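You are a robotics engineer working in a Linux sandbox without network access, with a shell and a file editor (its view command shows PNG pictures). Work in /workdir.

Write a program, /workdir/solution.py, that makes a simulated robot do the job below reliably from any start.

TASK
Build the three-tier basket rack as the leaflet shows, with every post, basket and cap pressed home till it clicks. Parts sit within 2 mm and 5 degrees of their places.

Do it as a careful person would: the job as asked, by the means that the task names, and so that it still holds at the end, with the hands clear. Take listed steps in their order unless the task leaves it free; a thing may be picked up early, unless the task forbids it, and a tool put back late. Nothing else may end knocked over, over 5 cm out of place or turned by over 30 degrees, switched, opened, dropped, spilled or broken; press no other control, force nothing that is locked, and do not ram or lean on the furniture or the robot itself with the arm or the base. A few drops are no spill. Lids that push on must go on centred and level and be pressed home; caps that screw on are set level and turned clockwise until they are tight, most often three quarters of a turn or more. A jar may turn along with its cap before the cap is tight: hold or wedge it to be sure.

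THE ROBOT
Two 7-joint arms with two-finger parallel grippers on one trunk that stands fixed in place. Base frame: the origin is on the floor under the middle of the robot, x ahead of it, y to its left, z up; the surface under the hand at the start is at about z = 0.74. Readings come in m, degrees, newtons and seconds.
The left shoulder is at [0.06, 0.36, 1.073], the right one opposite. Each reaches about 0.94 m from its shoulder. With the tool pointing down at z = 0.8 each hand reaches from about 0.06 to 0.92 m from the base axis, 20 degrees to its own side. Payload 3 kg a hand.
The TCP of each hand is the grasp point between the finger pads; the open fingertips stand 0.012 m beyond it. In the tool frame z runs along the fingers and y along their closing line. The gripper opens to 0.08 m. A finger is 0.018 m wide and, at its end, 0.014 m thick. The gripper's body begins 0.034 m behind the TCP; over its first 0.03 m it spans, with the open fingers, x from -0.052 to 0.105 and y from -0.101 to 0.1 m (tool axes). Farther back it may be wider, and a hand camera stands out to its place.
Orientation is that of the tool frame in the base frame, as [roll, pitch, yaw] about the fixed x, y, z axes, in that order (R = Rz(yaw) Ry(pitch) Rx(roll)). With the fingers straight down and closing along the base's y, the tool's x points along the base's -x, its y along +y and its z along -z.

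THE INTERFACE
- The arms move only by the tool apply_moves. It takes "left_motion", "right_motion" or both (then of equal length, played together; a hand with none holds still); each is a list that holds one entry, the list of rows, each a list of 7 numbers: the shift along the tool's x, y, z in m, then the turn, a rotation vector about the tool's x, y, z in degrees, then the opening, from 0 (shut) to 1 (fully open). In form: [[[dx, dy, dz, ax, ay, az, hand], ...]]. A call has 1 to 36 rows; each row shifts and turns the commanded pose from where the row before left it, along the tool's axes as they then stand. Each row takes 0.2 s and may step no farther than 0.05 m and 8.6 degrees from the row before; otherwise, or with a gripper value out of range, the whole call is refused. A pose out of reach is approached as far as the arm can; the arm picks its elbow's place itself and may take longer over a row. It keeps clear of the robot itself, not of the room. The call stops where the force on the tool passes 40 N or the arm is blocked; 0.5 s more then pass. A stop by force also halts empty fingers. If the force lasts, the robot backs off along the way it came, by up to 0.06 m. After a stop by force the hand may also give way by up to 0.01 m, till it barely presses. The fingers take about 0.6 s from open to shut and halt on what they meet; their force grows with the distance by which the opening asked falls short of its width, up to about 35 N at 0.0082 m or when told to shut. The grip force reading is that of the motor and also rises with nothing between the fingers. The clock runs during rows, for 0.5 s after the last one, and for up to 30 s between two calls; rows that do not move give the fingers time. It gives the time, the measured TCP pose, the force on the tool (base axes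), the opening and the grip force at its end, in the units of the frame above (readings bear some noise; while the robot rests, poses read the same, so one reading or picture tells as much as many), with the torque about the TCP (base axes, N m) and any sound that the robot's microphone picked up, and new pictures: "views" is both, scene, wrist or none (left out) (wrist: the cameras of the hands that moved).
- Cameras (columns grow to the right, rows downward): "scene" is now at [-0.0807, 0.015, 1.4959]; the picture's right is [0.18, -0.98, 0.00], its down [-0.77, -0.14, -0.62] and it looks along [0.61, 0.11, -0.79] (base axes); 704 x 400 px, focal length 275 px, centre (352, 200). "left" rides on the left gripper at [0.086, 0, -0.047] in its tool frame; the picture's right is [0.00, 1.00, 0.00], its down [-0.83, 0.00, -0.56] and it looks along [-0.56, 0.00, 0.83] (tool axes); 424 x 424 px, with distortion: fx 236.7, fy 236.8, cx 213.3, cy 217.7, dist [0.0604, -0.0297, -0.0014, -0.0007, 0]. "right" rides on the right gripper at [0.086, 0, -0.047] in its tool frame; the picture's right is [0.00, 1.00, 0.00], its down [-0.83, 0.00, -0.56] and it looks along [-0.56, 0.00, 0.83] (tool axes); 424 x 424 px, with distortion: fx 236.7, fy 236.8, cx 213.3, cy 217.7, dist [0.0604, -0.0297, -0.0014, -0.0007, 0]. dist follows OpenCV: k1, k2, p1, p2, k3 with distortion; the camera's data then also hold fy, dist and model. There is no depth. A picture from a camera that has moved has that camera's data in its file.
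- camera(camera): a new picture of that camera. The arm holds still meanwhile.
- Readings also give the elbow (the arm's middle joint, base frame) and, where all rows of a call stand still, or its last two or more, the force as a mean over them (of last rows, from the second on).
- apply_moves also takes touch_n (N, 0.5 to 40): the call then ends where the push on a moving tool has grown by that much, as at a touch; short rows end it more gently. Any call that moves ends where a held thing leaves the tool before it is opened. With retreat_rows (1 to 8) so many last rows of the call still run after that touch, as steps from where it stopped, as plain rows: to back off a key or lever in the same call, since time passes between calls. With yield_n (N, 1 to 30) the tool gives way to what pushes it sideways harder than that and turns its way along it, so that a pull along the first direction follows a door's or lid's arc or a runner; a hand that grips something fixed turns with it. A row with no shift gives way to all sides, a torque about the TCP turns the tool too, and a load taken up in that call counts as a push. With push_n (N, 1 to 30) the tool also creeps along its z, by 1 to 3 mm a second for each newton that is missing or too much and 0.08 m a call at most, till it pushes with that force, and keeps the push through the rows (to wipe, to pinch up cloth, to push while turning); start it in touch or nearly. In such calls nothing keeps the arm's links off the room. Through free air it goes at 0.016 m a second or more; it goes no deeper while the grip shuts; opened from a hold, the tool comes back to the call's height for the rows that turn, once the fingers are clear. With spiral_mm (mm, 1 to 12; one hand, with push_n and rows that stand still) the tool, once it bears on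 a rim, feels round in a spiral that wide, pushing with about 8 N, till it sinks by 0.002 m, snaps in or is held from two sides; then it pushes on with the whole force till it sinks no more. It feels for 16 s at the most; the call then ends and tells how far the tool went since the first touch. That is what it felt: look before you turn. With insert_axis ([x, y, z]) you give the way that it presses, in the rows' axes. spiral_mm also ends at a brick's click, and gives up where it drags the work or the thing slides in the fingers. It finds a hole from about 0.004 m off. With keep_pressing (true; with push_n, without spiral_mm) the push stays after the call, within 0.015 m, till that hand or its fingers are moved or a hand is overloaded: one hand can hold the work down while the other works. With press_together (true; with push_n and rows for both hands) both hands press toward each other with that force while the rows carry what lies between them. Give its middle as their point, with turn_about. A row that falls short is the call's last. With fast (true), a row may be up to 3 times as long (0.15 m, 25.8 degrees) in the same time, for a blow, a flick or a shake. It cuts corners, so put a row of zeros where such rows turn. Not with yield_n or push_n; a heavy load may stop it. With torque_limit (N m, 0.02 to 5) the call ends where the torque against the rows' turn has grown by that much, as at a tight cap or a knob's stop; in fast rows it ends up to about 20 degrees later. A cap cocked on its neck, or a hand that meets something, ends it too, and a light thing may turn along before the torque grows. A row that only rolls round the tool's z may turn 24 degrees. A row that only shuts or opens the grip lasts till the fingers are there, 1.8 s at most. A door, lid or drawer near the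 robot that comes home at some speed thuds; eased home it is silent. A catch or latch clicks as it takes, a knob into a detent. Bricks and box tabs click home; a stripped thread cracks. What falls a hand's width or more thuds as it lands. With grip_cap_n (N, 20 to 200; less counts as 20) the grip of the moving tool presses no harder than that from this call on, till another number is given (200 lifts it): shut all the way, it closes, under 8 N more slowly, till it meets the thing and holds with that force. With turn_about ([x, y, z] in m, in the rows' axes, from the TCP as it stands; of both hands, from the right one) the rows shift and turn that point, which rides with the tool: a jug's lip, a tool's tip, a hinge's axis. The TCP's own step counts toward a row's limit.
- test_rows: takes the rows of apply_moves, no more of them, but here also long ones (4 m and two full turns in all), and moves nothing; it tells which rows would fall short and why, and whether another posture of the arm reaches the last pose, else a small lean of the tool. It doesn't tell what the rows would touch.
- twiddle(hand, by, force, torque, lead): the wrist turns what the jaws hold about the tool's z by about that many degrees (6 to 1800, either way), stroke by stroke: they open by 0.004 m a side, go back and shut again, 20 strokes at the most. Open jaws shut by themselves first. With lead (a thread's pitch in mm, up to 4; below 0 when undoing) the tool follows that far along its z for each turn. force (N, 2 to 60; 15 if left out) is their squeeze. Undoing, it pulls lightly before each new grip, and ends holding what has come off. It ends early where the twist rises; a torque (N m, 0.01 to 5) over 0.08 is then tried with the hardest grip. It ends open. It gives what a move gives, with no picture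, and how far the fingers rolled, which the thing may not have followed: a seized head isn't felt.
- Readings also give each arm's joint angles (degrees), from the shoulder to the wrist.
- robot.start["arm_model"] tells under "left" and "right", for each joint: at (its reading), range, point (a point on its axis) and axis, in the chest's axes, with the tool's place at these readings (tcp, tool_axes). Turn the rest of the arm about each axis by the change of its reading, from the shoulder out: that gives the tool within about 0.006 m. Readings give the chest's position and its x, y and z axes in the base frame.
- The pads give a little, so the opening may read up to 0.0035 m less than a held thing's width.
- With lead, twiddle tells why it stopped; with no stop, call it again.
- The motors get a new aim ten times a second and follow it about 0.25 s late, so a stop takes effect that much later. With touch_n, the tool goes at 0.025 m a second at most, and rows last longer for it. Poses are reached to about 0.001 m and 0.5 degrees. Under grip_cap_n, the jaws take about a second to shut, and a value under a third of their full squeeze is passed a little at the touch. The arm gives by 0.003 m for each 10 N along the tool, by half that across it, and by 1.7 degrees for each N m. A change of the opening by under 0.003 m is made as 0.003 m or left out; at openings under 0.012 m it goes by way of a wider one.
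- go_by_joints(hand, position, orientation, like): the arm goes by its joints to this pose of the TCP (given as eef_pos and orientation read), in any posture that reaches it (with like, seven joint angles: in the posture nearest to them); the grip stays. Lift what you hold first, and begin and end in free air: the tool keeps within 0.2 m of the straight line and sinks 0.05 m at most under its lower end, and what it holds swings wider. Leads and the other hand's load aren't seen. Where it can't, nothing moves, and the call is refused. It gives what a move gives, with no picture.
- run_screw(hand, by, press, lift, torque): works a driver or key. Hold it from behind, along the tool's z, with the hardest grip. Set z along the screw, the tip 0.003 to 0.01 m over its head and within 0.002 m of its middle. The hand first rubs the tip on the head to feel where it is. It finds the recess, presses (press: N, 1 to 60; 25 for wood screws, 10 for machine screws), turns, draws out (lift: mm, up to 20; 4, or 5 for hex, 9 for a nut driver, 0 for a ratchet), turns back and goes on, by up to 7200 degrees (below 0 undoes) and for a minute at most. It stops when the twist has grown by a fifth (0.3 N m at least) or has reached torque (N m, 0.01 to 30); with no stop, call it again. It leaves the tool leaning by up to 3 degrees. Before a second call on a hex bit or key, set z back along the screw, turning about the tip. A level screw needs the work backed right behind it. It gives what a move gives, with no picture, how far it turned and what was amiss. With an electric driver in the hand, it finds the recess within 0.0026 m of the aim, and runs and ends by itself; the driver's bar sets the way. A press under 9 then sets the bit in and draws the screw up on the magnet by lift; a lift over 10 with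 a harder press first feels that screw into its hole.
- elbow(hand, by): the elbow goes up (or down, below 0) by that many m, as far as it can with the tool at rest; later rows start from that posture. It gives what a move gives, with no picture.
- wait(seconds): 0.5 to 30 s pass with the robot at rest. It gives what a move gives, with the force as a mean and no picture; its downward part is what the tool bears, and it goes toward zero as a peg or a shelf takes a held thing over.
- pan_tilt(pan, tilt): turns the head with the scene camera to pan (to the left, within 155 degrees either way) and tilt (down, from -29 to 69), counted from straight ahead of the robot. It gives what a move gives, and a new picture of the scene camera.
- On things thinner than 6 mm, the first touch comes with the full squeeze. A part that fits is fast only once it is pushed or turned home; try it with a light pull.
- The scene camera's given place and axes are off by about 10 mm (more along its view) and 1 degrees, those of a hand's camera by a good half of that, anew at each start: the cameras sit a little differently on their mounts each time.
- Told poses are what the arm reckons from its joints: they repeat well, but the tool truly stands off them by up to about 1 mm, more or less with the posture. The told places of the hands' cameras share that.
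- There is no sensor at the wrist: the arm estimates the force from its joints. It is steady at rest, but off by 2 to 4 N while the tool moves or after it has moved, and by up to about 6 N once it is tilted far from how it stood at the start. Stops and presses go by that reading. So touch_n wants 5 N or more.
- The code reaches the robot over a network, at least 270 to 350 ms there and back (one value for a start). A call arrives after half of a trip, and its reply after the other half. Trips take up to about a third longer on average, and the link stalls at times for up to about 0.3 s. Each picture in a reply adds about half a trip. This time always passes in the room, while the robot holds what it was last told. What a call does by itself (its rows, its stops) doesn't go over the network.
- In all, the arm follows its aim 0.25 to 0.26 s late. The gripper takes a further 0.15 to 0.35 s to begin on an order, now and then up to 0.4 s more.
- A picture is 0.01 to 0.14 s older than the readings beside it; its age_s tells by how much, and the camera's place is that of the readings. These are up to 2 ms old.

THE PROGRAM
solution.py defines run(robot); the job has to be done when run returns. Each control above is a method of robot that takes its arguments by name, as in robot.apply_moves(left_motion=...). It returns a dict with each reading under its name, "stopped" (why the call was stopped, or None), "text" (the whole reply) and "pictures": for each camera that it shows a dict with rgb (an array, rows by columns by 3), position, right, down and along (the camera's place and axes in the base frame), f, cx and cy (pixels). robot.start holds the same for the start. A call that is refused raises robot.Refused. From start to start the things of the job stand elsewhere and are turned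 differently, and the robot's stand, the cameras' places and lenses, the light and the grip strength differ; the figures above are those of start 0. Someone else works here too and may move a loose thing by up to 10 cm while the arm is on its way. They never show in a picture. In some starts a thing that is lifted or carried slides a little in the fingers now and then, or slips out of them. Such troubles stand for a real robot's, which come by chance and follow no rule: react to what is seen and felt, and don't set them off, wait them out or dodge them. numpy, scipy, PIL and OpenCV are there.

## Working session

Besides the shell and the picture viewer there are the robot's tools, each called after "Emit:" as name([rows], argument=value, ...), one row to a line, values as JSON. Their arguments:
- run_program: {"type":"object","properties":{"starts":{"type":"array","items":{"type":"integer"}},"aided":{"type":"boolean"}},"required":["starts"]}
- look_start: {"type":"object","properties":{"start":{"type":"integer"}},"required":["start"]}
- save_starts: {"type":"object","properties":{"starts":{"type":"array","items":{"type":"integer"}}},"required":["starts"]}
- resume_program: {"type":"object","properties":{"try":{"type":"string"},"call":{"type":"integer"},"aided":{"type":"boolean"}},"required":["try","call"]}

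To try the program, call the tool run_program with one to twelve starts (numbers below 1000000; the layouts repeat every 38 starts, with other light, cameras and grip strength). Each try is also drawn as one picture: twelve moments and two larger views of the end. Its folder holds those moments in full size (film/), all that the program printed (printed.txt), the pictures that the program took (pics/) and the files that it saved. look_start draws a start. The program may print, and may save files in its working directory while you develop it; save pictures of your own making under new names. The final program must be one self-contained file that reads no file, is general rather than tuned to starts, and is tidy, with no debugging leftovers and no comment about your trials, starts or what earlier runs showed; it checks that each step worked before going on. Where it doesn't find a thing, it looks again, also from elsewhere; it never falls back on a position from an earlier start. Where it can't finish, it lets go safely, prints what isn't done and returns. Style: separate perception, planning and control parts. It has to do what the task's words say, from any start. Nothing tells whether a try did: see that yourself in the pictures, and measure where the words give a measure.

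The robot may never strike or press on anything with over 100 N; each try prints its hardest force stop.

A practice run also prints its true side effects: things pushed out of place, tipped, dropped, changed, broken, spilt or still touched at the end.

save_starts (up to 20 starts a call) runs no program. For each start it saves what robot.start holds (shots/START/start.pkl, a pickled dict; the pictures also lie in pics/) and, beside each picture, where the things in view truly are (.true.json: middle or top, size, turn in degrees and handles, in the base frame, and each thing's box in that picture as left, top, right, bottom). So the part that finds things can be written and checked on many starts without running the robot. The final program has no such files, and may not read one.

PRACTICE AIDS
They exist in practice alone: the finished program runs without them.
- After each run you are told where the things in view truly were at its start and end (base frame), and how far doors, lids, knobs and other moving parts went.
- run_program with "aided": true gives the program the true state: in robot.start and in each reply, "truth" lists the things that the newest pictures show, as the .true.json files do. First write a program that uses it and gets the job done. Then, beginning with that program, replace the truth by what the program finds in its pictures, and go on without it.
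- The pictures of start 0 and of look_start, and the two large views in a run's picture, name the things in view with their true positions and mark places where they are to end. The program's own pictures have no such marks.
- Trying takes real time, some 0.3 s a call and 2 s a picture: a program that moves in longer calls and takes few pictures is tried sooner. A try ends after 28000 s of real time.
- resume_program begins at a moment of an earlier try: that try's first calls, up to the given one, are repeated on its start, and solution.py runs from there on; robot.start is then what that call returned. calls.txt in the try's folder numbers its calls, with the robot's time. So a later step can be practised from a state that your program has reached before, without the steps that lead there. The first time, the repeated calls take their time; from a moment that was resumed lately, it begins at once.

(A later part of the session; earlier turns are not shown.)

```bash
cd /workdir/dev; sed -n 331,660p src/22_plans.py
```

```text
    for place in world.open_places(kind):
        x, y = world.seat(kind, place)[:2, 3] - world.rack[:2, 3]
        cost = plan_fitting(world, arm, kind, held, place)[0]
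        own_side = y * SIDES[arm] > 0
        choices.append((0.1 * cost - x if own_side else cost + 5 + x, place))
    return min(choices, key=first)


def facing_view(divider):
    """An arm, and its tool pose for a look at the face of a standing divider."""
    arm = max(SIDES, key=lambda arm: SIDES[arm] * divider.middle[1])
    return arm, tool_pose(divider.pose[:3, 3] + 0.125 * UP, wrap(yaw_of(divider.pose) + 90, 180))


def plan_inspection(world, spot):
    """An arm and two tool poses from which it sees a spot unhidden, or None."""
    target = spot + MIDDLES['cap']
    points = world.obstacles()
    points = points[np.abs(points - target).max(1) < 0.45]
    screens = cKDTree(points[points[:, 2] > spot[2] + 0.027])
    least_height = 0.11 if 'post' in world.missing() else 0.09
    stands = [(0.02, least_height), (0.02, 0.13), (-0.04, 0.13), (0.07, 0.13), (0.12, 0.13), (0.05, 0.2), (0.05, 0.27)]
    choices = []
    for arm, yaw, (ahead, above) in itertools.product(SIDES, np.arange(-180, 180, 20), stands):
        tool = tool_pose(target, yaw) @ frame((ahead, 0, -above))
        cost = pose_cost(world, arm, tool, 0.06, points, least_room=0.01)
        if np.isfinite(cost):
            sight_line = target + np.outer(np.linspace(-0.12, 1, 30), transform(tool, CAMERA_PLACE) - target)
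            hidden = 1 - ramp(screens.query(sight_line)[0].min(), 0.005, 0.025)
            floor_behind = sight_line[0, 0] - 0.02 < world.front_edge
            failures = world.failures_near(tool, 0.03, 30)
            choices.append((cost + 4 * hidden + 2 * floor_behind + 2 * failures + 8 * above + abs(yaw) / 300
                            + 10 * abs(ahead - 0.02), arm, yaw, tool))
    pairs = [(one[0] + other[0], one[1], [one[3], other[3]]) for one, other in itertools.combinations(choices, 2)
             if one[1] == other[1] and 55 < abs(wrap(one[2] - other[2])) < 125]
    return min(pairs, key=first)[1:] if pairs else None


def hiding_places(world):
    """Spots that pictures from high above show badly: in the baskets, and under their rims."""
    nooks = [(0, 0, 0), (0, 0.07, 0), (0, -0.07, 0), (0.112, 0, 0), (-0.112, 0, 0)]
    points = [point for basket in world.baskets()[::-1] for point in transform(basket.pose, nooks)]
    return [np.r_[point[:2], world.ground(point)] for point in points]


def free_ground(world, kind):
    """A map of the distance to the nearest spot that is not flat and bare, or is too near the edge or the rack."""
    grid = plane_grid(MAP_LOW, MAP_HIGH, MAP_STEP, world.table)
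    depth, x = world.board_depth(grid), grid[..., 0]
    off_rack = CAP_ROOM - 0.012 if kind == 'cap' and world.tiers < 3 else 0.025
    free = ((depth > 0.002) | (depth < -0.002) & world.bare) & (world.front_edge + 0.015 < x) & (x < world.back_edge)
    for place in (world.rack, world.rack if well_placed(world, world.rack) else world.site):
        free &= footprint_distance(place, grid) > off_rack
    cells = np.round((world.obstacles()[:, :2] - MAP_LOW) / MAP_STEP).astype(int)
    free[tuple(np.clip(cells, 0, np.array(free.shape) - 1).T)] = False
    return ndimage.distance_transform_edt(free) * MAP_STEP


def clear_spots(world, free, arm, next_arms):
    """Spots on which the arm could put its load for one of the next arms, each with a cost, the best first."""
    spots = plane_grid(MAP_LOW, MAP_HIGH, 0.015, world.table).reshape(-1, 3)
    spots = spots[map_values(free, spots) > 0.025]

    def margin(name, spot):
        aside = spot[1] - world.middle[1]
        return min(reach_margin(name, tool_pose(spot + 0.05 * UP)), WORK_WIDTH - 0.02 - abs(aside),
                   MOST_ACROSS - 0.01 + SIDES[name] * aside)

    reach = np.array([min(margin(arm, spot), max(margin(other, spot) for other in next_arms)) for spot in spots])
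    room = cKDTree(world.obstacles()[:, :2]).query(spots[:, :2])[0]
    costs = (3 * (1 - ramp(room, 0.03, 0.09)) + 3 * (1 - ramp(reach, 0, 0.1))
             + 2 * (1 - ramp(spots[:, 0] - world.front_edge, 0.045, 0.1))
             + 3 * (1 - ramp(footprint_distance(world.rack, spots), 0.05, 0.2))
             + 3 * np.linalg.norm((spots - world.rack[:3, 3])[:, :2], axis=1))
    return sorted(zip(costs[reach > 0], spots[reach > 0]), key=first)


def setting_leans(load):
    """The tool's leans, the best first, at which a held post or cap comes to stand or, at last, to lie."""
    axis = load.pose[:3, 2]
    if abs(axis[1]) > 0.5:
        return [0.0]
    righting = righting_lean(axis)
    most = np.clip(righting, *SETTING_LEANS if load.kind == 'cap' else (-15, 15))
    leans = [lean for lean in most - np.sign(most) * np.array([0, 2, 4, 8, 16])
             if abs(righting - lean) < (CAP_SLACK + 4 if load.kind == 'cap' else 3)]
    return leans + [np.clip(wrap(righting + 90, 180), -20, 42)]


def settled(world, part):
    """A cap that was let go nearly upright or nearly upside down, once it has come to rest."""
    if part.kind != 'cap' or abs(part.pose[2, 2]) < 0.9:
        return part
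    middle = np.r_[part.middle[:2], world.ground(part.middle)] + MIDDLES['cap']
    return Part('cap', centred('cap', middle, np.sign(part.pose[2, 2]) * UP))


def easy_to_take(world, part, arms):
    """Whether one of the arms has a good grasp of a part, even if it lies and rolls round a little."""
    for turn in (0,) if abs(part.pose[2, 2]) > 0.9 else (0, 20, -20):
        rolled = Part(part.kind, level_frame(part.middle, turn) @ frame(-part.middle) @ part.pose)
        if not any(grasp.cost < 6 for grasp in rate_grasps(world, rolled, arms, wanted=lambda grasp: grasp.cost < 2.9)):
            return False
    return True


def plan_setting_down(world, arm, load):
    """A tool pose that puts the load, upright if it can, on a clear spot from where it can be fitted."""
    points, free = world.obstacles(), free_ground(world, load.kind)
    next_arms = fitting_arms(world, load.kind) or list(SIDES)
    spots = clear_spots(world, free, arm, next_arms) or clear_spots(world, free, arm, [arm])
    for lean in setting_leans(load):
        choices = []
        for tried, (spot_cost, spot) in enumerate(spots[:300]):
            if tried >= 25 and choices:
                break
            for yaw in np.arange(-180, 180, 30):
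                tool = tool_pose((0, 0, 0), yaw, lean)
                body = transform(tool, np.vstack(load.bodies()))
                tool = shifted(tool, np.r_[spot[:2] - transform(tool, load.middle)[:2], world.ground(spot) - body[:, 2].min()])
                room = map_values(free, transform(tool, load.points())).min()
                cost = pose_cost(world, arm, tool, 0.036, points, least_room=0.008) if room > 0.008 else np.inf
                if np.isfinite(cost):
                    may_roll = (3 * abs((tool @ load.pose)[1, 2]) + 3 * (1 - ramp(room, 0.008, 0.03))) * (load.kind == 'post')
                    cost += spot_cost + may_roll + 3 * world.failures_near(tool, 0.04, 40)
                    choices.append((cost + abs(wrap(yaw + 45 * SIDES[arm])) / 180, tool))
        choices.sort(key=first)
        for _, tool in choices[:20] + choices[20::3]:
            if easy_to_take(world, settled(world, Part(load.kind, tool @ load.pose)), next_arms):
                return tool
        if choices:
            return choices[0][1]
    return None


def plan_lift(world, arm, tool, load):
    """Waypoints that lift a load that was just gripped, drawing it out first if it lies under a rim."""
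    if load.kind in COLOURS or abs((tool @ load.pose)[2, 2]) > 0.7:
        return [shifted(tool, (SHIFT_HEIGHT if load.kind in COLOURS else 0.025) * UP)]
    points = world.obstacles()
    overhead = points[points[:, 2] > transform(tool, load.points())[:, 2].max() + 0.005]
    shifts = [np.zeros(3)] + [reach * np.array([np.cos(a), np.sin(a), 0])
                              for reach in (0.02, 0.04) for a in np.arange(8) * np.pi / 4]
    shift = max(shifts, key=lambda shift: min(0.003, clearance(arm, shifted(tool, shift + 0.025 * UP), 0.016, overhead, load))
                - 0.01 * np.linalg.norm(shift))
    return [shifted(tool, shift + height * UP) for height in (0.004, 0.025)]


def plan_hand_over(world, giver, taker, load):
    """Tool poses of both hands, low over the rack, with the top of the giver's load pointing at the taker.

    A divider that is held by its edges is first stood on end, and taken by that end from above.
    """
    side, points, (x, y) = SIDES[giver], world.obstacles(), world.rack[:2, 3]
    if load.kind == 'divider' and abs(load.pose[1, 2]) > 0.7:
        offer = tool_pose((np.clip(x, 0.48, 0.6), y, 0), 90 * side, 90)
        divider = offer @ load.pose
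        take = tool_pose(transform(divider, (0.05 * np.sign(divider[2, 0]), 0, 0.012)), 90 - 90 * np.sign(divider[0, 2]))
    else:
        take = tool_pose((max(0.48, x), y - 0.02 * side, 0), -90 * side, 90)
        offers = [take @ STANDARD_HOLDS[load.kind] @ level_frame((0, 0, 0), turn) @ inverse(load.pose)
                  for turn in np.arange(0, 360, 180 if load.kind == 'divider' else 2)]
        offer = max(offers, key=lambda tool: tool[2, 0] - tool[2, 2])
    for z in world.table + np.arange(0.22, 0.42, 0.01):
        if all(clearance(arm, shifted(tool, z * UP) @ frame((0, 0, -back)), 0.04, points, held) > 0.028
               for arm, tool, held in ((giver, offer, load), (taker, take, None)) for back in (0, 0.12)):
            break
    return shifted(offer, z * UP), shifted(take, z * UP)


def fitting_arms(world, kind):
    """The arms that reach an open place for this kind of part; both, if its turn has not come."""
    if kind != world.next_kind() or kind in COLOURS:
        return list(SIDES)
    return [arm for arm in SIDES if np.isfinite(best_place(world, arm, kind, STANDARD_HOLDS[kind])[0])]


def plan_grasp(world, part):
    """The grasp that brings a part nearest to being fitted, or None."""
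    if part.kind in COLOURS:
        return plan_basket_grasp(world, part)
    grasps = rate_grasps(world, part, SIDES)
    if part.kind == world.next_kind():
        costs = {arm: best_place(world, arm, part.kind, STANDARD_HOLDS[part.kind])[0] for arm in SIDES}
        grasps = [replace(grasp, cost=grasp.cost + min(10, costs[grasp.arm] if grasp.purpose == 'fit' else 10))
                  for grasp in grasps]
    return min(grasps, key=lambda grasp: grasp.cost, default=None)


def follow_grasp(world, part, planned):
    """The grasp nearest to the planned one for the part's renewed pose; None if that is far off."""
    grasps = rate_grasps(world, part, [planned.arm], wanted=lambda grasp: is_near(grasp.tool, planned.tool, 0.025, 12))
    return min(grasps, key=lambda grasp: np.dot(difference(grasp.tool, planned.tool), (1, 0.002))
               + 0.002 * grasp.cost * (part.kind == 'post'), default=None)


def choose_part(world, kind):
    """The loose part to take next: an easy one, but first those that are in the way of later steps."""
    for part in world.loose:
        failures = sum(np.linalg.norm(tool[:3, 3] - part.middle) < 0.04 for tool in world.failed)
        if world.in_a_basket(part) or (in_the_way(world, part) and failures < 3 and plan_grasp(world, part)):
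            return part
    parts = world.parts(kind)
    if kind in COLOURS:
        return next(iter(parts), None)
    ahead = [plan_basket_grasp(world, basket, parts) for basket in world.parts('pink')]

    def cost(part):
        grasp = plan_grasp(world, part)
        aloofness = sum(8 * min(0.3, np.linalg.norm(part.middle - later.tool[:3, 3])) for later in ahead if later)
        aloofness += 50 * min(0.15, footprint_distance(world.rack, part.middle)) * (world.tiers == 1)
        return (grasp.cost if grasp else 50) + aloofness

    return min(parts, key=cost, default=None)


def in_the_way(world, part):
    """Whether a cap, or a post that has strayed from its holder, will be hard to get at once the rack has grown."""
    to_rack = footprint_distance(world.rack, part.middle)
    if part.kind == 'cap':
        return world.tiers < 3 and to_rack < CAP_ROOM
    return part.kind == 'post' == world.next_kind() and to_rack < 0.16 \
        and np.linalg.norm(world.holders - part.pose[:3, 3], axis=1).min() > 0.012


def ready_to_fit(world, load):
    """Whether it is a held part's turn, and it hangs upright under the hand."""
    return load.kind == world.next_kind() and tilt_of(load.pose) > (135 if load.kind in COLOURS else 160)


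def between_the_pads(load):
    """A gripped part's pose in the tool frame, once the flat pads have lined it up."""
    if load.kind in COLOURS:
        return load.pose
    if load.kind == 'divider':
        across = load.pose[:3, np.abs(load.pose[1, :3]).argmax()]
        pose = frame(rotvec=np.cross(across, (0, np.sign(across[1]), 0))) @ load.pose
        return shifted(pose, -transform(pose, DIVIDER_SHOULDER / 2 * UP) * [0, 1, 0])
    axis = load.pose[:3, 2]
    lined_up = unit(axis * [1, abs(axis[1]) > 0.8, 1])
    return centred(load.kind, (load.middle + (load.middle @ axis) * (lined_up - axis)) * [1, 0, 1], lined_up)


def refit(world, load, place, tool):
    """The tool pose nearest to the given one at which the load is home."""
    seat = world.seat(load.kind, place)
    turn = yaw_of(inverse(seat) @ tool @ load.pose)
    if load.kind == 'divider':
        turn -= wrap(turn, 180)
    return seat @ level_frame((0, 0, 0), turn) @ inverse(load.pose)


def likeliest_offset(misses):
    """Where to feel for a socket next, from where it was seen, after these offsets have missed it."""
    grid = plane_grid((-0.006, -0.006), (0.006, 0.006), 0.0002)
    belief = (1 + (np.linalg.norm(grid, axis=2) / 0.0018) ** 2) ** -3
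    for miss in misses:
        belief *= 0.05 + ramp(np.linalg.norm(grid[..., :2] - miss, axis=2), 0.0005, 0.001)
    return grid.reshape(-1, 3)[blur(belief, 2.5).argmax()]


def off_slot(world, slot, pose):
    """How far to the side of its slots the worse end of a divider is."""
    ends = transform(inverse(world.seat('divider', slot)) @ pose, [(0.055, 0, 0.025), (-0.055, 0, 0.025)])
    return np.abs(ends[:, 1]).max()


def plan_pressing(world, arms):
    """The first arm that can press on the top basket's floor, and its tool pose at the touch."""
    point = transform(world.rack, (FLOOR_HALF_THICKNESS + FINGERTIP) * UP)
    tool = tool_pose(point, wrap(yaw_of(world.rack) + 90, 180))
    return next((arm for arm in arms if reach_margin(arm, shifted(tool, 0.05 * UP)) > 0.02),
                max(arms, key=lambda arm: reach_margin(arm, tool))), tool


def rack_overviews(world, tool):
    """Poses higher up and to the sides, from which to look for a rack that has gone out of sight."""
    height = min(tool[2, 3] + 0.1, world.table + 0.42)
    return [shifted(at_height(tool, height), shift) for shift in ((0, 0, 0), (-0.08, 0.1, 0), (-0.08, -0.1, 0))]


def parking_pose(world, arm):
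    y = world.middle[1] + 0.46 * SIDES[arm] if world.boards else 0.4 * SIDES[arm]
    return tool_pose((0.42, y, world.table + 0.38))


def easy_joints(arm, pose):
    """Rough joint angles, with the elbow straight up, for a pose like the parking pose."""
    x, y = pose[:2, 3] - SHOULDERS[arm][:2]
    inward = -SIDES[arm] * np.degrees(np.arctan2(y, x))
    return [inward, -35.0, 0.0, 144.0, 0.0, 70.0, inward]


def opening_view(world, arm, attempt):
    """A tool pose that overlooks one side of the table; each attempt takes another."""
    x, y = ((0.52, 0.2), (0.36, 0.28), (0.6, 0.42))[attempt % 3]
    return tool_pose((x, y * SIDES[arm], world.table + 0.38))


def work_area(world, views):
    """The point between the two dividers' places, or None if nothing was found to go by."""
    if world.boards:
        return world.middle[:2]
    found = [rough_basket(views, colour, world.table) for colour in COLOURS[1:]]
    found = [pose[:2, 3] for pose in found if pose is not None]
    if not found:
        return None
    x, y = np.mean(found, 0)
    return np.array([x - 0.21, y if len(found) == 2 else y - 0.3 * np.sign(y)])


def survey_views(world, arm, area, attempt):
    """Tool poses high over one side of the work area, a little different at each attempt."""
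    offset = (0.03, 0.0, -0.03)[attempt % 3]
    return [tool_pose((max(0.3, area[0] + x + offset), area[1] + (y + offset) * SIDES[arm], world.table + 0.38), 0, lean)
            for x, y, lean in ((-0.04, 0.47, 10), (0.15, 0.4, 0), (-0.06, 0.28, 10), (-0.04, 0.08, 10), (0.15, 0.12, 0))]


def calibration_views(arm, basket):
    """Tool poses that look at a basket from different sides."""
    return [within_reach(arm, tool_pose(basket[:3, 3], yaw * SIDES[arm], lean) @ frame((0, 0, -0.17)))
            for yaw, lean in ((40, 15), (0, 0), (-45, 25), (-90, 0), (-120, 25), (-165, 10))]
```

```bash
cd /workdir/runs; ls 045_start250 | head -20; sed -n 1,75p 045_start250/log.txt | grep -v "posts\|spots\|follow\|slide" | cut -c1-170
```

```text
calls.txt
events.pkl
film
film.png
log.txt
pics
printed.txt
solution.py
   47 calibrated left 6 0.22 [-0.0052  0.0028  0.0102 -0.0065 -0.0091 -0.0035] (707.2 36.2 750.5 | 0.0 0.0 4.3)
   51    elbow left 0.05 -> 0.02 [20. 27. 10.]
   94 calibrated right 6 0.26 [ 0.0044 -0.0007  0.0052  0.0051  0.0044  0.0035] (706.0 36.0 750.5 | 0.0 0.0 3.9)
   94 survey {'post': 8, 'cap': 0, 'divider': 2, 'blue': 1, 'pink': 1, 'yellow': 1} table 0.7405 edge 0.44999999999999996
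  106    elbow right 0.06 -> 0.05 [16. 34. 20.]
  122    cap fits [(0.91, 1, 0.7489), (0.16, 0, 0.749), (0.9, 0, 0.7474), (1.02, 179, 0.7709), (1.41, 1, 0.7415), (1.06, 1, 0.7402), (1.96, 1, 0.7412), (1.24, 180, 0.7655
  122    spot [0.489 0.21  0.74 ] ('cap', '(490.0 209.3 741.2 | 0.5 -0.4 -0.0)')
  132    cap fits [(0.83, 1, 0.7489), (0.24, 0, 0.7488), (0.92, 1, 0.7474), (0.88, 179, 0.7713), (1.38, 1, 0.7413), (1.04, 0, 0.7405), (1.89, 1, 0.7411), (1.16, 180, 0.76
  132    spot [0.558 0.51  0.74 ] ('cap', '(559.0 505.7 741.1 | 0.2 -0.5 -0.0)')
  138    elbow left 0.07 -> 0.03 [-12. -31.  -8.]
  145    elbow right 0.07 -> 0.04 [23. 27. 17.]
  151    elbow right 0.06 -> 0.03 [27. 24. 12.]
  151    refined blue (707.8 42.1 750.5 | 0.0 0.0 3.9) (707.0 35.7 751.1 | 0.1 -0.0 4.0)
  151    cap fits [(1.36, 1, 0.741), (1.11, 1, 0.7409), (1.88, 1, 0.741), (1.18, 179, 0.7652), (1.46, 65, 0.7482), (1.42, 65, 0.7483), (1.23, 65, 0.7477), (1.22, 65, 0.74
  151    spot [0.516 0.003 0.74 ] ('cap', '(512.8 6.5 741.0 | -0.0 -1.1 0.0)')
  161    cap fits [(1.04, 1, 0.7401), (0.63, 0, 0.7395), (1.03, 1, 0.7399), (0.87, 179, 0.7633), (1.54, 74, 0.7487), (1.66, 90, 0.7518), (1.61, 84, 0.7509), (1.59, 77, 0.
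  161    spot [ 0.468 -0.351  0.74 ] ('cap', '(455.1 -353.6 751.8 | 176.8 89.9 -176.8)')
  161 stock {'post': 8, 'cap': 4, 'divider': 2, 'blue': 1, 'pink': 1, 'yellow': 1}
  161 site cost 1.9337937208403808
  161 site (690.0 22.0 750.5 | 0.0 0.0 90.0)
  161 pick blue (707.0 35.7 751.1 | 0.1 -0.0 4.0)
  161    grasp right fit 0.0 [-176.    0.   12.] 0.072
  174    elbow right 0.06 -> 0.04 [ 9. 46. 18.]
  174    locate blue (707.0 35.7 751.1 | 0.1 -0.0 4.0) -> (706.4 36.5 751.1 | -0.6 0.2 4.2)
  178    locate blue (706.4 36.5 751.1 | -0.6 0.2 4.2) -> (705.6 36.3 751.5 | -0.4 0.2 4.1)
  181    grip blue 0.0144 [0.3, 0.9, 0.6]
  182 fit blue right
  185    STOP stopped in row 5 (right hand): the held thing left the tool; the commanded pose is now the measured one (695.9 -22.1 864.1 | -168.7 0.3 -13.0) 0.0
  185 TROUBLE the blue basket slipped out of the fingers
  232 survey {'post': 8, 'cap': 0, 'divider': 2, 'blue': 1, 'pink': 1, 'yellow': 1} table 0.7405 edge 0.44999999999999996
  248    cap fits [(0.89, 1, 0.749), (0.26, 0, 0.7488), (1.19, 1, 0.7453), (1.08, 179, 0.7714), (1.39, 1, 0.742), (1.04, 1, 0.7408), (1.99, 1, 0.7419), (1.17, 180, 0.7657
  248    spot [0.489 0.213 0.74 ] ('cap', '(489.7 209.5 741.9 | 0.0 -0.6 -0.0)')
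  256    elbow left 0.06 -> 0.06 [ -2. -32. -17.]
  263    elbow right 0.05 -> 0.02 [31. 26.  9.]
  267    refined blue (712.6 60.9 750.5 | 0.0 0.0 176.0) (713.2 57.6 749.3 | -0.1 0.2 175.0)
  267    cap fits [(1.4, 1, 0.741), (1.11, 1, 0.7408), (1.92, 1, 0.7408), (1.23, 179, 0.7651), (1.49, 65, 0.7483), (1.25, 65, 0.7481), (1.43, 65, 0.7482), (1.32, 64, 0.74
  267    spot [0.516 0.006 0.74 ] ('cap', '(513.0 6.7 740.8 | 0.0 -1.0 -0.0)')
  284    cap fits [(0.86, 1, 0.7489), (0.25, 1, 0.7491), (0.88, 1, 0.7474), (0.89, 179, 0.771), (1.3, 1, 0.7413), (1.05, 1, 0.7403), (1.9, 0, 0.7411), (1.18, 180, 0.7654)
  284    spot [0.558 0.51  0.74 ] ('cap', '(558.9 505.6 741.1 | 0.1 -0.5 -0.0)')
  290    elbow left 0.1 -> 0.08 [  6. -34. -23.]
  291    elbow left 0.08 -> 0.05 [ -4. -32. -15.]
  299    cap fits [(1.02, 1, 0.7401), (0.64, 0, 0.7394), (1.06, 1, 0.7398), (0.92, 180, 0.7636), (1.61, 75, 0.7489), (1.71, 90, 0.7518), (1.62, 85, 0.751), (1.61, 77, 0.7
  299    spot [ 0.468 -0.351  0.74 ] ('cap', '(455.1 -353.8 751.8 | -3.6 89.8 3.6)')
  299 stock {'post': 8, 'cap': 4, 'divider': 2, 'blue': 1, 'pink': 1, 'yellow': 1}
  299 site cost 2.002527199254123
  299 site (690.0 22.0 750.5 | 0.0 0.0 90.0)
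  299 pick blue (713.2 57.6 749.3 | -0.1 0.2 175.0)
  299    grasp right fit 0.0 [175.   0.  12.] 0.072
  308    elbow right 0.07 -> 0.04 [ 4. 26. 18.]
  312    elbow right 0.08 -> 0.02 [16. 45. 12.]
  312    locate blue (713.2 57.6 749.3 | -0.1 0.2 175.0) -> (708.6 58.1 751.3 | 0.6 -0.1 175.3)
  317    locate blue (708.6 58.1 751.3 | 0.6 -0.1 175.3) -> (707.9 58.5 750.8 | 0.3 -0.2 175.3)
  319    grip blue 0.0144 [0.5, -0.9, 2.0]
  321 fit blue right
  332    down at (0.0 -0.1 -0.8 | -0.2 -0.0 -0.1)
  336    rack (688.4 22.6 750.8 | 0.0 0.0 89.8)
  336 pick post (600.2 -180.1 749.5 | 0.0 0.0 0.0)
  336    grasp right fit 0.3 [-30.   0.   0.] 0.17
  345    locate post (600.2 -180.1 749.5 | 0.0 0.0 0.0) -> (601.7 -182.2 749.5 | -0.0 -0.0 0.0)
  351    grip post 0.0161 [0.2, -0.8, 1.4]
  353 fit post right
  356    held 0.7 (0.3 0.0 76.5 | 180.0 0.2 180.0) -> (-1.3 0.5 76.5 | 179.9 0.4 180.0)
  356    rack (688.4 23.2 751.0 | 0.0 0.0 90.0)
  362    poke (0.8 0.5 0.9 | 0.2 -0.0 -0.1) [1.3, 1.6, 1.2]
  365    heard snap
  365    press 20 (751.9 -82.1 858.9 | 179.6 -0.3 -160.3) 0.0161
  369 pick post (589.0 267.0 749.5 | 0.0 0.0 0.0)
  369    grasp left fit 0.44 [-45.   0.   0.] 0.254
  377    elbow right 0.15 -> 0.07 [ 11. -36. -17.]
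  379    elbow right 0.07 -> 0.02 [ -3. -35.  -5.]
```

```bash
cd /workdir/runs; grep -n "TROUBLE\|peek\|shift\|REAL\|DROP" 045_start250/log.txt | cut -c1-170 | head -60
```

```text
31:  185 TROUBLE the blue basket slipped out of the fingers
117:  502    peek 0.086 0.109 0.03 [-0.152 -0.     0.158]
120:  502 TROUBLE the rack has moved out of reach
152:  670    peek 0.085 0.115 0.03 [-0.153  0.     0.158]
155:  670 TROUBLE the rack has moved out of reach
182:  827    peek 0.087 0.103 0.03 [-0.151 -0.001  0.158]
186:  827 TROUBLE the rack has moved out of reach
215:  997    peek 0.087 0.097 0.03 [-0.151 -0.001  0.158]
218:  997 TROUBLE the rack has moved out of reach
246: 1154    peek 0.087 0.11 0.03 [-0.151 -0.002  0.159]
249: 1154 TROUBLE the rack has moved out of reach
281: 1315    peek 0.087 0.121 0.03 [-0.152 -0.002  0.158]
284: 1315 TROUBLE the rack has moved out of reach
321: 1476    peek 0.389 0.041 0.006 [ 0.151 -0.     0.319]
379: 1668    peek 0.084 0.135 0.03 [-0.155 -0.002  0.158]
403: 1745 TROUBLE the cap is not where it was
423: 1854 TROUBLE the cap slipped out of the fingers
497: 2214 TROUBLE the cap slipped out of the fingers
545: 2485 TROUBLE no cap was found
563: 2634 TROUBLE no cap was found
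576: 2766 TROUBLE no cap was found
590: 2898 TROUBLE no cap was found
612: 3081 TROUBLE no cap was found
629: 3214 TROUBLE no cap was found
645: 3346 TROUBLE no cap was found
660: 3476 TROUBLE no cap was found
```

```bash
cd /workdir/runs; sed -n 108,122p 045_start250/log.txt | cut -c1-170;  sed -n 312,335p 045_start250/log.txt | cut -c1-170; cat /workdir/dev/src/20_reach.py /workdir/dev/src/21_room.py
```

```text
  468 pick pink (803.6 351.7 750.5 | 0.0 0.0 94.2)
  468    grasp left fit 3.42 [94.  0.  0.] 0.029
  480    off 0 2.2 0.2 (735.6 346.7 863.0 | 180.0 0.0 -85.8) [2.7, 36.6, -1.6, 97.4, 1.5, 46.2, 94.7]
  480    locate pink (803.6 351.7 750.5 | 0.0 0.0 94.2) -> (796.4 348.0 751.1 | 7.8 -0.7 95.1)
  484    locate pink (796.4 348.0 751.1 | 7.8 -0.7 95.1) -> (797.0 348.7 750.8 | 7.8 -1.1 95.1)
  487    grip pink 0.0142 [-1.3, 0.6, 1.2]
  489 fit pink left
  500    elbow left 0.07 -> 0.06 [ 6. 35. 29.]
  502    elbow left 0.06 -> 0.04 [14. 33. 20.]
  502    peek 0.086 0.109 0.03 [-0.152 -0.     0.158]
  502    held (-1.5 -59.2 42.7 | -169.4 0.6 179.8)
  502    rack (688.3 23.1 750.2 | 0.0 0.0 90.4)
  502 TROUBLE the rack has moved out of reach
  505 put aside left (795.3 348.9 752.1 | 6.4 -0.8 95.1) [95. -0.  4.]
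  519    down at (-0.4 0.4 4.1 | 0.6 0.0 0.0)
 1470 fit pink left
 1470    raised (771.3 23.1 918.7 | 168.1 -0.4 90.3)
 1470    raised (771.3 23.1 938.7 | 168.1 -0.4 90.3)
 1470    raised (771.3 23.1 958.7 | 168.1 -0.4 90.3)
 1470    raised (771.3 23.1 978.7 | 168.1 -0.4 90.3)
 1470    raised (771.3 23.1 998.7 | 168.1 -0.4 90.3)
 1470    raised (771.3 23.1 1018.7 | 168.1 -0.4 90.3)
 1470    raised (771.3 23.1 1038.7 | 168.1 -0.4 90.3)
 1470    raised (771.3 23.1 1058.7 | 168.1 -0.4 90.3)
 1476    peek 0.389 0.041 0.006 [ 0.151 -0.     0.319]
 1476    held (0.6 59.4 42.9 | -169.1 -0.3 -0.1)
 1476    rack (686.9 22.7 749.2 | 0.0 0.0 90.6)
 1485    poke (0.2 -0.7 3.2 | 0.0 -0.1 -0.1) [0.5, 0.8, 0.8]
 1494    rack (687.5 23.4 840.3 | 0.0 0.0 90.6)
 1503    heard snap
 1503    press 24 (689.3 22.9 852.6 | -179.7 0.2 -179.5) 0.0
 1505 pick post (611.6 -361.8 749.5 | 0.0 0.0 0.0)
 1505    grasp right fit 0.41 [-30.   0.   0.] 0.226
 1513    elbow left 0.06 -> 0.02 [-16. -30.  -5.]
 1516    locate post (611.6 -361.8 749.5 | 0.0 0.0 0.0) -> (613.0 -361.4 749.5 | 0.3 -0.3 -0.0)
 1523    grip post 0.0161 [-0.7, 0.8, 1.3]
 1524 fit post right
 1530    slide 0.0
 1530    held 0.86 (0.7 0.0 76.4 | 180.0 -0.1 180.0) -> (-0.3 0.5 76.4 | -179.8 -0.3 180.0)
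# ======================================================================================
# Planning
# ======================================================================================

SHORTEST_STRETCH, LONGEST_STRETCH = 0.185, 0.705
EASY_STRETCH = 0.23             # nearer to the shoulder than this, the elbow has to swing aside
WORK_WIDTH = 0.55               # the hands stay this near the middle between the boards
HOVER = 0.07                    # how far short of a grasp the last look is taken
PEEK_HEIGHT = 0.05              # at this height over its home a basket's floor clears the posts
PEEK_SHIFT = 0.155              # and this far to the side, all of it does
CARRY_HEIGHT = 0.065            # the least height of a carried part over the table
CLIMB = 0.06                    # the most that a route rises in each of its steps
MOST_ACROSS = 0.23              # how far past the middle an arm may work
CAP_ROOM = 0.09                 # a cap nearer than this to the rack is hard to pick up
SHIFT_HEIGHT = 0.035            # how high a basket is lifted to be moved out of the way
SHIFT_COST = 8
FAR_AWAY = np.array([5.0, 0, 0])
SETTING_LEANS = (-26, 49)       # how far the tool can lean with its fingers at the table
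CAP_SLACK = 19                  # a cap that is let go at this tilt still rights itself

# Where the tool's point is put: below a post's top, and above the other parts' own frames.
POST_GRIP, CAP_GRIP, STEM_GRIP, DIVIDER_GRIP, RIM_GRIP = 0.012, 0.0235, 0.004, 0.040, 0.0425
WIDTHS = {'post': 0.0162, 'cap': 0.0205, 'stem': 0.0132, 'divider': 0.0015, 'rim': 0.014}
STANDARD_HOLDS = {kind: inverse(tool_pose(height * UP)) for kind, height in
                  (('post', POST_LENGTH - POST_GRIP), ('cap', CAP_GRIP), ('divider', DIVIDER_GRIP))}


def wrist_middle(arm, pose):
    """The tool yaw at which the wrist's last joint is in the middle of its range."""
    x, y = pose[:2, 3] - SHOULDERS[arm][:2]
    return np.degrees(np.arctan2(y, x)) - 45 * SIDES[arm]


def wrist_angles(arm, pose):
    """Yaw, lean and roll, with the yaw counted the way round that the wrist can turn."""
    angles = tool_angles(pose)
    middle = wrist_middle(arm, pose) if np.hypot(*angles[1:]) < 60 else 0.0
    angles[0] = middle + wrap(angles[0] - middle)
    return angles


def stretch(arm, pose):
    """The distance from the shoulder to the wrist."""
    along = pose[:3, 2]
    wrist = pose[:3, 3] - 0.207 * along - SHOULDERS[arm]
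    return np.linalg.norm(wrist - 0.088 * unit(wrist - along * (wrist @ along)))


def elbow_swing(arm, pose, elbow):
    """How far the elbow stands outward of the upright plane through shoulder and wrist."""
    wrist = transform(pose, (0, 0, -0.207)) - SHOULDERS[arm]
    return SIDES[arm] * unit(np.cross(UP, wrist)) @ (elbow - SHOULDERS[arm])


def reach_margin(arm, pose):
    """How much farther the arm could go at this pose; negative where it cannot get there."""
    distance = stretch(arm, pose)
    spare_turn = 150 - abs(wrap(tool_angles(pose)[0] - wrist_middle(arm, pose)))
    from_other_arm = np.hypot(*(pose[:2, 3] - 0.207 * pose[:2, 2] - SHOULDERS[arm][:2] * [1, -1])) - 0.26
    return min(LONGEST_STRETCH - distance, distance - SHORTEST_STRETCH, spare_turn * 0.003, from_other_arm)


def within_reach(arm, pose, *reached):
    """The pose, moved level toward or away from the shoulder as far as the arm demands.

    The arm is taken to manage whatever stretch it has at the poses in `reached`.
    """
    known = [stretch(arm, other) for other in reached]
    shortest, longest = min([EASY_STRETCH, *known]) - 0.002, max([LONGEST_STRETCH, *known]) + 0.002
    for _ in range(4):
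        distance = stretch(arm, pose)
        excess = distance - np.clip(distance, shortest, longest)
        pose = shifted(pose, excess * unit((SHOULDERS[arm] - pose[:3, 3]) * [1, 1, 0]))
    return pose


def hand_boxes(opening):
    """The hand as boxes in the tool frame, (low, high); the two finger ends come first."""
    half = opening / 2
    return np.array([((-0.009, half, -0.012), (0.009, half + 0.014, FINGERTIP)),
                     ((-0.009, -half - 0.014, -0.012), (0.009, -half, FINGERTIP)),
                     ((-0.011, half + 0.004, -0.034), (0.011, half + 0.026, -0.014)),
                     ((-0.011, -half - 0.026, -0.034), (0.011, -half - 0.004, -0.014)),
                     ((-0.035, -0.102, -0.11), (0.035, 0.102, -0.034)),
                     ((-0.052, -0.05, -0.11), (0.105, 0.05, -0.034)),
                     ((-0.06, -0.06, -0.26), (0.06, 0.06, -0.11))])


def box_distance(boxes, tool, points, ample=0.03):
    """The least distance between the points and boxes that ride on the tool; negative inside."""
    local = tool[:3, :3].T @ (points - tool[:3, 3]).T
    low, high = boxes.transpose(1, 2, 0)[..., None]
    local = local[:, ((local > low.min(1) - ample) & (local < high.max(1) + ample)).all(0)]
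    beyond = np.maximum(low - local[:, None], local[:, None] - high)
    distance = np.sqrt((np.maximum(beyond, 0) ** 2).sum(0)) + np.minimum(beyond.max(0), 0)
    return distance.min(initial=ample)


def forearm_balls(arm, tool):
    """The middles of balls that take in the forearm, with the bulge on the inner side of the wrist."""
    wrist = transform(tool, (0, 0, -0.207))
    toward_elbow = unit(unit(SHOULDERS[arm] - wrist) + 0.3 * UP)
    hinge = unit(np.cross(tool[:3, 2], toward_elbow))
    places = np.array([(0, 0), (0.08, 0), (0.16, 0), (0, 0.062), (0.08, 0.04)])
    return wrist + 0.088 * np.cross(hinge, tool[:3, 2]) + places @ [toward_elbow, -SIDES[arm] * hinge]


def clearance(arm, tool, opening, points, load=None):
    """The room left around the hand, its load and the forearm."""
    boxes, balls = hand_boxes(opening), forearm_balls(arm, tool)
    if load is not None:
        boxes = np.vstack([boxes, [[load.points().min(0), load.points().max(0)]]])
    high = points[points[:, 2] > balls[:, 2].min() - 0.1]
    return min(box_distance(boxes, tool, points), cdist(high, balls).min(initial=1.0) - 0.07)


def height_over_ground(world, tool, boxes):
    corners = transform(tool, np.vstack([box(low, high) for low, high in boxes]))
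    return (corners[:, 2] - world.ground(corners, 0.003)).min()


def pose_cost(world, arm, tool, opening, points, least_room=0.003):
    """How cramped and strained the arm is at a pose; infinite where it cannot be."""
    reach = reach_margin(arm, tool)
    aside = transform(tool, [(0, 0, 0), (0, 0, -0.2)])[:, 1] - world.middle[1]
    if reach < 0 or np.abs(aside).max() > WORK_WIDTH \
            or height_over_ground(world, tool, hand_boxes(opening)[2:]) < 0.003:
        return np.inf
    room = clearance(arm, tool, opening, points)
    if room < least_room:
        return np.inf
    across = max(0.0, -SIDES[arm] * aside[0])
    folded = stretch(arm, shifted(tool, 0.03 * UP)) < EASY_STRETCH
    return (2 * (1 - ramp(room, 0, 0.02)) ** 2 + 2 * (room < 0.003) + 1 - ramp(reach, 0, 0.05) + 16 * folded
            + 3 * across + (np.inf if across > MOST_ACROSS else 10 * max(0.0, across - 0.15)))


def nearest_free_pose(world, arm, pose, opening, load):
    """The pose, drawn into the arm's reach, and raised if something is in the way there."""
    points = world.obstacles() if world.boards else np.zeros((0, 3))
    pose = within_reach(arm, pose)
    while pose[2, 3] < world.table + 0.42 and clearance(arm, pose, opening, points, load) < 0:
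        log('   raised', fmt(pose))  #DBG
        pose = within_reach(arm, shifted(pose, 0.02 * UP))
    return pose


def tool_path(arm, start, goal, step=0.042, turn=7.5, pivot=(0, 0, 0)):
    """Evenly spaced poses up to the goal, along which the pivot goes straight."""
    ends = [wrist_angles(arm, pose) for pose in (start, goal)]
    points = [transform(pose, pivot) for pose in (start, goal)]
    sweep = np.linalg.norm(ends[1] - ends[0])
    length = np.linalg.norm(points[1] - points[0]) + np.radians(sweep) * np.linalg.norm(pivot)
    count = max(1, int(np.ceil(length / step)), int(np.ceil(sweep / turn)))
    poses = [tool_pose(points[0] + u * (points[1] - points[0]), *(ends[0] + u * (ends[1] - ends[0])))
             @ frame(-np.asarray(pivot)) for u in np.arange(1, count + 1) / count]
    return [within_reach(arm, pose, start, goal) for pose in poses]


def plan_route(world, arm, start, goal, opening, load, pivot):
    """Waypoints that pass over everything on the way. A load is carried no higher than need be."""
    points = world.obstacles() if world.boards else np.zeros((0, 3))
    track = [start, *tool_path(arm, start, goal, 0.04, 7.5, pivot)]

    def raised(pose, z):
        return within_reach(arm, at_height(pose, z), pose, start, goal)

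    def free_height(pose):
        z = world.table + CARRY_HEIGHT + load.points()[:, 2].max() if load else \
            max(pose[2, 3], world.table + (0.135 if world.boards else 0.22))
        while z < world.table + 0.42 and clearance(arm, raised(pose, z), opening, points, load) < 0.025:
            z += 0.015
        return z

    heights = ndimage.maximum_filter([free_height(pose) for pose in track], 3)
    heights[[0, -1]] = np.maximum(heights[[0, -1]], (start[2, 3], goal[2, 3]))
    steps = np.arange(len(track))
    heights = (heights - CLIMB * np.abs(steps[:, None] - steps)).max(1)
    waypoints = [start, *map(raised, track, heights), goal]
    return [pose for before, pose in zip(waypoints, waypoints[1:])
            if not np.allclose(before, pose, atol=1e-5)] or [goal]
```

```bash
cd /workdir/runs; awk '$1>=1050' 045_start245/log.txt | grep -v "posts\|spots\|slide\|elbow\|  rack\|poke" | cut -c1-150 | head -90
```

```text
 1059    untwist left [-163.3, 37.6, 151.3, 142.3, -18.1, 72.4, -1.3]
 1072    follow [(0.57, array([ 0.0009,  0.0002, -0.0002])), (0.43, array([0., 0., 0.]))]
 1072    locate cap (473.4 -193.3 761.9 | 144.8 29.9 92.5) -> (474.3 -193.1 761.7 | 144.8 29.8 92.5)
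 1078    grip cap 0.0232 [-2.2, 1.0, 1.1]
 1080    held 0.21 (12.2 0.0 6.6 | 0.0 -26.7 0.0) -> (12.6 -0.3 6.6 | 0.0 -26.8 -0.0)
 1080    load not seen
 1080 put aside right (690.0 -300.0 773.2 | 180.0 0.0 -150.0) [30. 27. -0.]
 1087    off 4 0.7 1.2 (640.4 -268.6 828.5 | -180.0 -14.5 -167.1) [-143.6, -38.2, 150.0, 105.4, 20.8, 57.7, -16.0]
 1091    STOP stopped in row 3 (right hand): the held thing left the tool; the commanded pose is now the measured one (699.4 -294.1 790.3 | 179.7 -27.
 1091 TROUBLE the cap slipped out of the fingers
 1110    untwist right [-162.9, 37.8, 154.2, 143.3, -16.4, 72.3, 1.5]
 1150 survey {'post': 0, 'cap': 0, 'divider': 1, 'blue': 0, 'pink': 0, 'yellow': 0} table 0.7402 edge 0.399
 1163    cap fits [(0.93, 1, 0.7407), (0.53, 0, 0.7398), (1.33, 1, 0.739), (0.9, 179, 0.7645), (1.87, 92, 0.752), (1.69, 78, 0.7496), (1.51, 136, 0.76
 1163    fallen fits divider [(0.18, 82, 97), (0.19, 82, 94), (0.17, 82, 103), (0.16, 81, 90)]
 1163    spot [ 0.639 -0.501  0.74 ] ('cap', '(639.6 -512.6 751.5 | -88.7 -9.9 -0.2)')
 1236 stock {'post': 0, 'cap': 1, 'divider': 1, 'blue': 0, 'pink': 0, 'yellow': 0}
 1236 pick cap (639.6 -512.6 751.5 | -88.7 -9.9 -0.2)
 1236    grasp right set down 19.0 [90.  0.  0.] 0.186
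 1241    follow [(0.33, array([-0.0002,  0.0061,  0.0001])), (0.85, array([ 0.    , -0.    , -0.0001]))]
 1241    locate cap (639.6 -512.6 751.5 | -88.7 -9.9 -0.2) -> (639.6 -512.6 751.4 | -88.8 -9.9 -0.1)
 1247    grip cap 0.0201 [-0.7, 1.3, -0.1]
 1249    held 0.93 (17.1 0.0 2.9 | 180.0 -88.9 180.0) -> (15.3 1.0 2.8 | -179.9 -89.1 179.9)
 1249 put aside right (679.6 -294.0 759.9 | 90.0 90.0 60.0) [-30.   1.   0.]
 1261    down at (0.4 1.5 -5.5 | 0.1 0.1 -0.4)
 1271    cap fits [(1.36, 0, 0.749), (0.7, 0, 0.7484), (1.38, 1, 0.749), (1.36, 179, 0.7734), (1.18, 93, 0.7617), (1.25, 87, 0.7609), (1.29, 71, 0.757
 1271    fallen fits divider [(0.19, 95, -44), (0.23, 90, -139), (0.23, 91, 41), (0.24, 87, 56)]
 1271    spot [ 0.69  -0.299  0.749] ('cap', '(686.7 -302.5 749.0 | -0.2 0.6 -0.0)')
 1271 pick cap (686.7 -302.5 749.0 | -0.2 0.6 -0.0)
 1271    grasp right fit 0.06 [0. 0. 0.] 0.155
 1274    follow [(0.4, array([-0.002 ,  0.0003, -0.    ])), (0.58, array([-0.0068,  0.0006, -0.0001])), (0.43, array([-0.0007,  0.0007, -0.0001]))]
 1274    locate cap (686.7 -302.5 749.0 | -0.2 0.6 -0.0) -> False
 1274 TROUBLE the cap is not where it was
 1316 survey {'post': 0, 'cap': 0, 'divider': 1, 'blue': 0, 'pink': 0, 'yellow': 0} table 0.7402 edge 0.399
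 1322    off 0 2.1 0.3 (677.0 -285.7 851.2 | 180.0 0.0 120.0) [3.6, 29.9, 3.5, 111.5, -2.4, 38.7, 68.5]
 1326    cap fits [(1.36, 0, 0.7489), (0.76, 0, 0.7485), (1.3, 0, 0.7491), (1.26, 179, 0.7733), (1.18, 92, 0.7617), (1.22, 89, 0.761), (1.26, 72, 0.75
 1326    fallen fits divider [(0.19, 98, -35), (0.23, 87, -140), (0.21, 100, -91), (0.19, 96, -46)]
 1326    spot [ 0.687 -0.303  0.749] ('cap', '(688.5 -305.2 748.9 | 0.2 -0.0 -0.0)')
 1405 stock {'post': 0, 'cap': 1, 'divider': 1, 'blue': 0, 'pink': 0, 'yellow': 0}
 1405 pick cap (688.5 -305.2 748.9 | 0.2 -0.0 -0.0)
 1405    grasp right fit 0.23 [-30.   0.   0.] 0.154
 1416    follow [(0.54, array([-0.0014,  0.0012,  0.0001])), (0.48, array([-0.0005,  0.0004,  0.0001])), (0.55, array([-0.    ,  0.0002,  0.    ]))]
 1416    locate cap (688.5 -305.2 748.9 | 0.2 -0.0 -0.0) -> (687.1 -304.0 749.1 | 0.5 -0.1 -0.0)
 1422    grip cap 0.0204 [-0.5, 0.8, -0.5]
 1424 fit cap right
 1429    held 0.61 (-0.4 0.0 23.5 | 180.0 -0.3 180.0) -> (-1.5 1.7 23.5 | -180.0 -0.2 180.0)
 1438    press 20 (603.2 -91.5 988.4 | -180.0 0.2 -158.7) 0.0203
 1441    press 30 (603.6 -92.0 982.9 | -179.9 1.0 -158.8) 0.0203
 1445    held 0.3 (-1.5 1.7 27.5 | -180.0 -0.2 180.0) -> (-3.3 2.9 27.5 | -179.9 0.1 180.0)
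 1445    load not seen
 1455    press 20 (603.3 -92.4 983.0 | -179.8 0.6 -159.3) 0.0203
 1458    press 30 (603.7 -92.0 982.5 | 179.8 0.3 -159.2) 0.0203
 1461    held 0.55 (-1.5 1.7 23.5 | -180.0 -0.2 180.0) -> (-1.3 3.6 23.5 | -179.9 -0.3 180.0)
 1470    press 20 (604.7 -93.8 984.2 | -179.7 0.2 -158.9) 0.0203
 1473    press 30 (604.8 -94.2 983.0 | -179.9 0.6 -158.9) 0.0203
 1476    held 0.41 (-1.3 3.6 23.5 | -179.9 -0.3 180.0) -> (-2.3 4.2 23.5 | -179.9 -0.1 180.0)
 1486    press 20 (604.6 -94.2 982.7 | -179.9 0.4 -158.9) 0.0203
 1489    press 30 (604.4 -94.2 982.6 | -179.9 0.4 -158.9) 0.0203
 1490    held 0.38 (-2.3 4.2 23.5 | -179.9 -0.1 180.0) -> (-2.9 3.9 23.5 | -179.8 -0.0 180.0)
 1490    load not seen
 1490 put aside right (705.0 -300.0 749.2 | 0.1 -0.0 60.0) [60. -0.  0.]
 1501    down at (0.0 -0.6 5.4 | 0.2 0.2 -0.0)
 1504 TROUBLE the cap does not go into its socket
 1506 pick cap (705.5 -300.4 749.2 | -0.1 0.2 60.0)
 1506    grasp right fit 0.06 [0. 0. 0.] 0.137
 1510    follow [(0.46, array([ 0.0057,  0.001 , -0.0001])), (0.43, array([ 0.0008,  0.0015, -0.    ])), (0.24, array([0.0006, 0.001 , 0.0001]))]
 1510    locate cap (705.5 -300.4 749.2 | -0.1 0.2 60.0) -> (711.2 -299.4 749.1 | -0.2 0.2 60.0)
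 1516    grip cap 0.0215 [-0.6, 0.6, 0.4]
 1518 fit cap right
 1524    held 0.48 (-0.2 0.0 23.1 | 180.0 -0.2 180.0) -> (-7.9 -0.0 22.9 | 180.0 5.6 180.0)
 1537    press 20 (601.0 -92.6 992.1 | -179.9 -5.3 -158.7) 0.0201
 1541    press 30 (603.5 -92.7 989.0 | -179.7 -4.8 -158.8) 0.0203
 1542    off 0 4.0 0.7 (599.1 -93.0 1009.0 | 180.0 -5.6 -158.7) [27.0, 15.8, -0.9, 106.2, 0.5, 62.9, 4.7]
 1544    held 0.41 (-7.9 -0.0 20.8 | 180.0 5.6 180.0) -> (-7.1 -1.5 20.9 | 179.9 5.4 180.0)
 1552    press 20 (599.1 -91.3 990.1 | 179.6 -5.3 -158.7) 0.0203
 1555    press 30 (598.8 -91.7 989.6 | 179.7 -5.0 -158.7) 0.0203
 1559    held 0.54 (-7.1 -1.5 19.0 | 179.9 5.4 180.0) -> (-4.3 -0.6 19.1 | 180.0 4.9 180.0)
 1595    held 0.43 (-4.3 -0.6 18.9 | 180.0 4.9 180.0) -> (-4.2 -1.1 18.9 | 179.9 4.8 180.0)
 1629    held 0.43 (-4.2 -1.1 17.9 | 179.9 4.8 180.0) -> (-2.5 -0.9 18.0 | 179.9 4.6 180.0)
 1629 put aside right (660.0 -300.0 749.2 | -0.1 0.0 60.0) [60.  5.  0.]
 1640    down at (-0.4 -0.2 -2.5 | 0.1 0.3 0.3)
 1643 TROUBLE the cap does not go into its socket
 1649    off 0 2.2 0.2 (420.0 -446.5 1120.2 | 180.0 0.0 180.0) [-6.4, -33.8, -6.5, 143.8, -3.6, 69.8, -10.6]
 1684 survey {'post': 0, 'cap': 0, 'divider': 1, 'blue': 0, 'pink': 0, 'yellow': 0} table 0.7402 edge 0.399
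 1691    off 0 2.5 0.4 (650.0 -285.7 851.2 | 180.0 0.0 120.0) [6.5, 26.6, 0.7, 117.4, 0.0, 35.8, 67.0]
 1694    cap fits [(1.26, 1, 0.7491), (0.49, 0, 0.7487), (1.33, 0, 0.7485), (1.62, 180, 0.7731), (1.08, 69, 0.7566), (1.09, 136, 0.769), (1.08, 134, 0
 1694    fallen fits divider [(0.26, 88, 113), (0.3, 105, -63), (0.26, 88, 113), (0.27, 97, -77)]
 1694    spot [ 0.66  -0.303  0.749] ('cap', '(656.9 -300.0 773.1 | 180.0 0.4 -0.0)')
 1756 stock {'post': 0, 'cap': 1, 'divider': 1, 'blue': 0, 'pink': 0, 'yellow': 0}
 1756 pick cap (656.9 -300.0 773.1 | 180.0 0.4 -0.0)
 1756    grasp right hand over 10.0 [0. 0. 0.] 0.185
```

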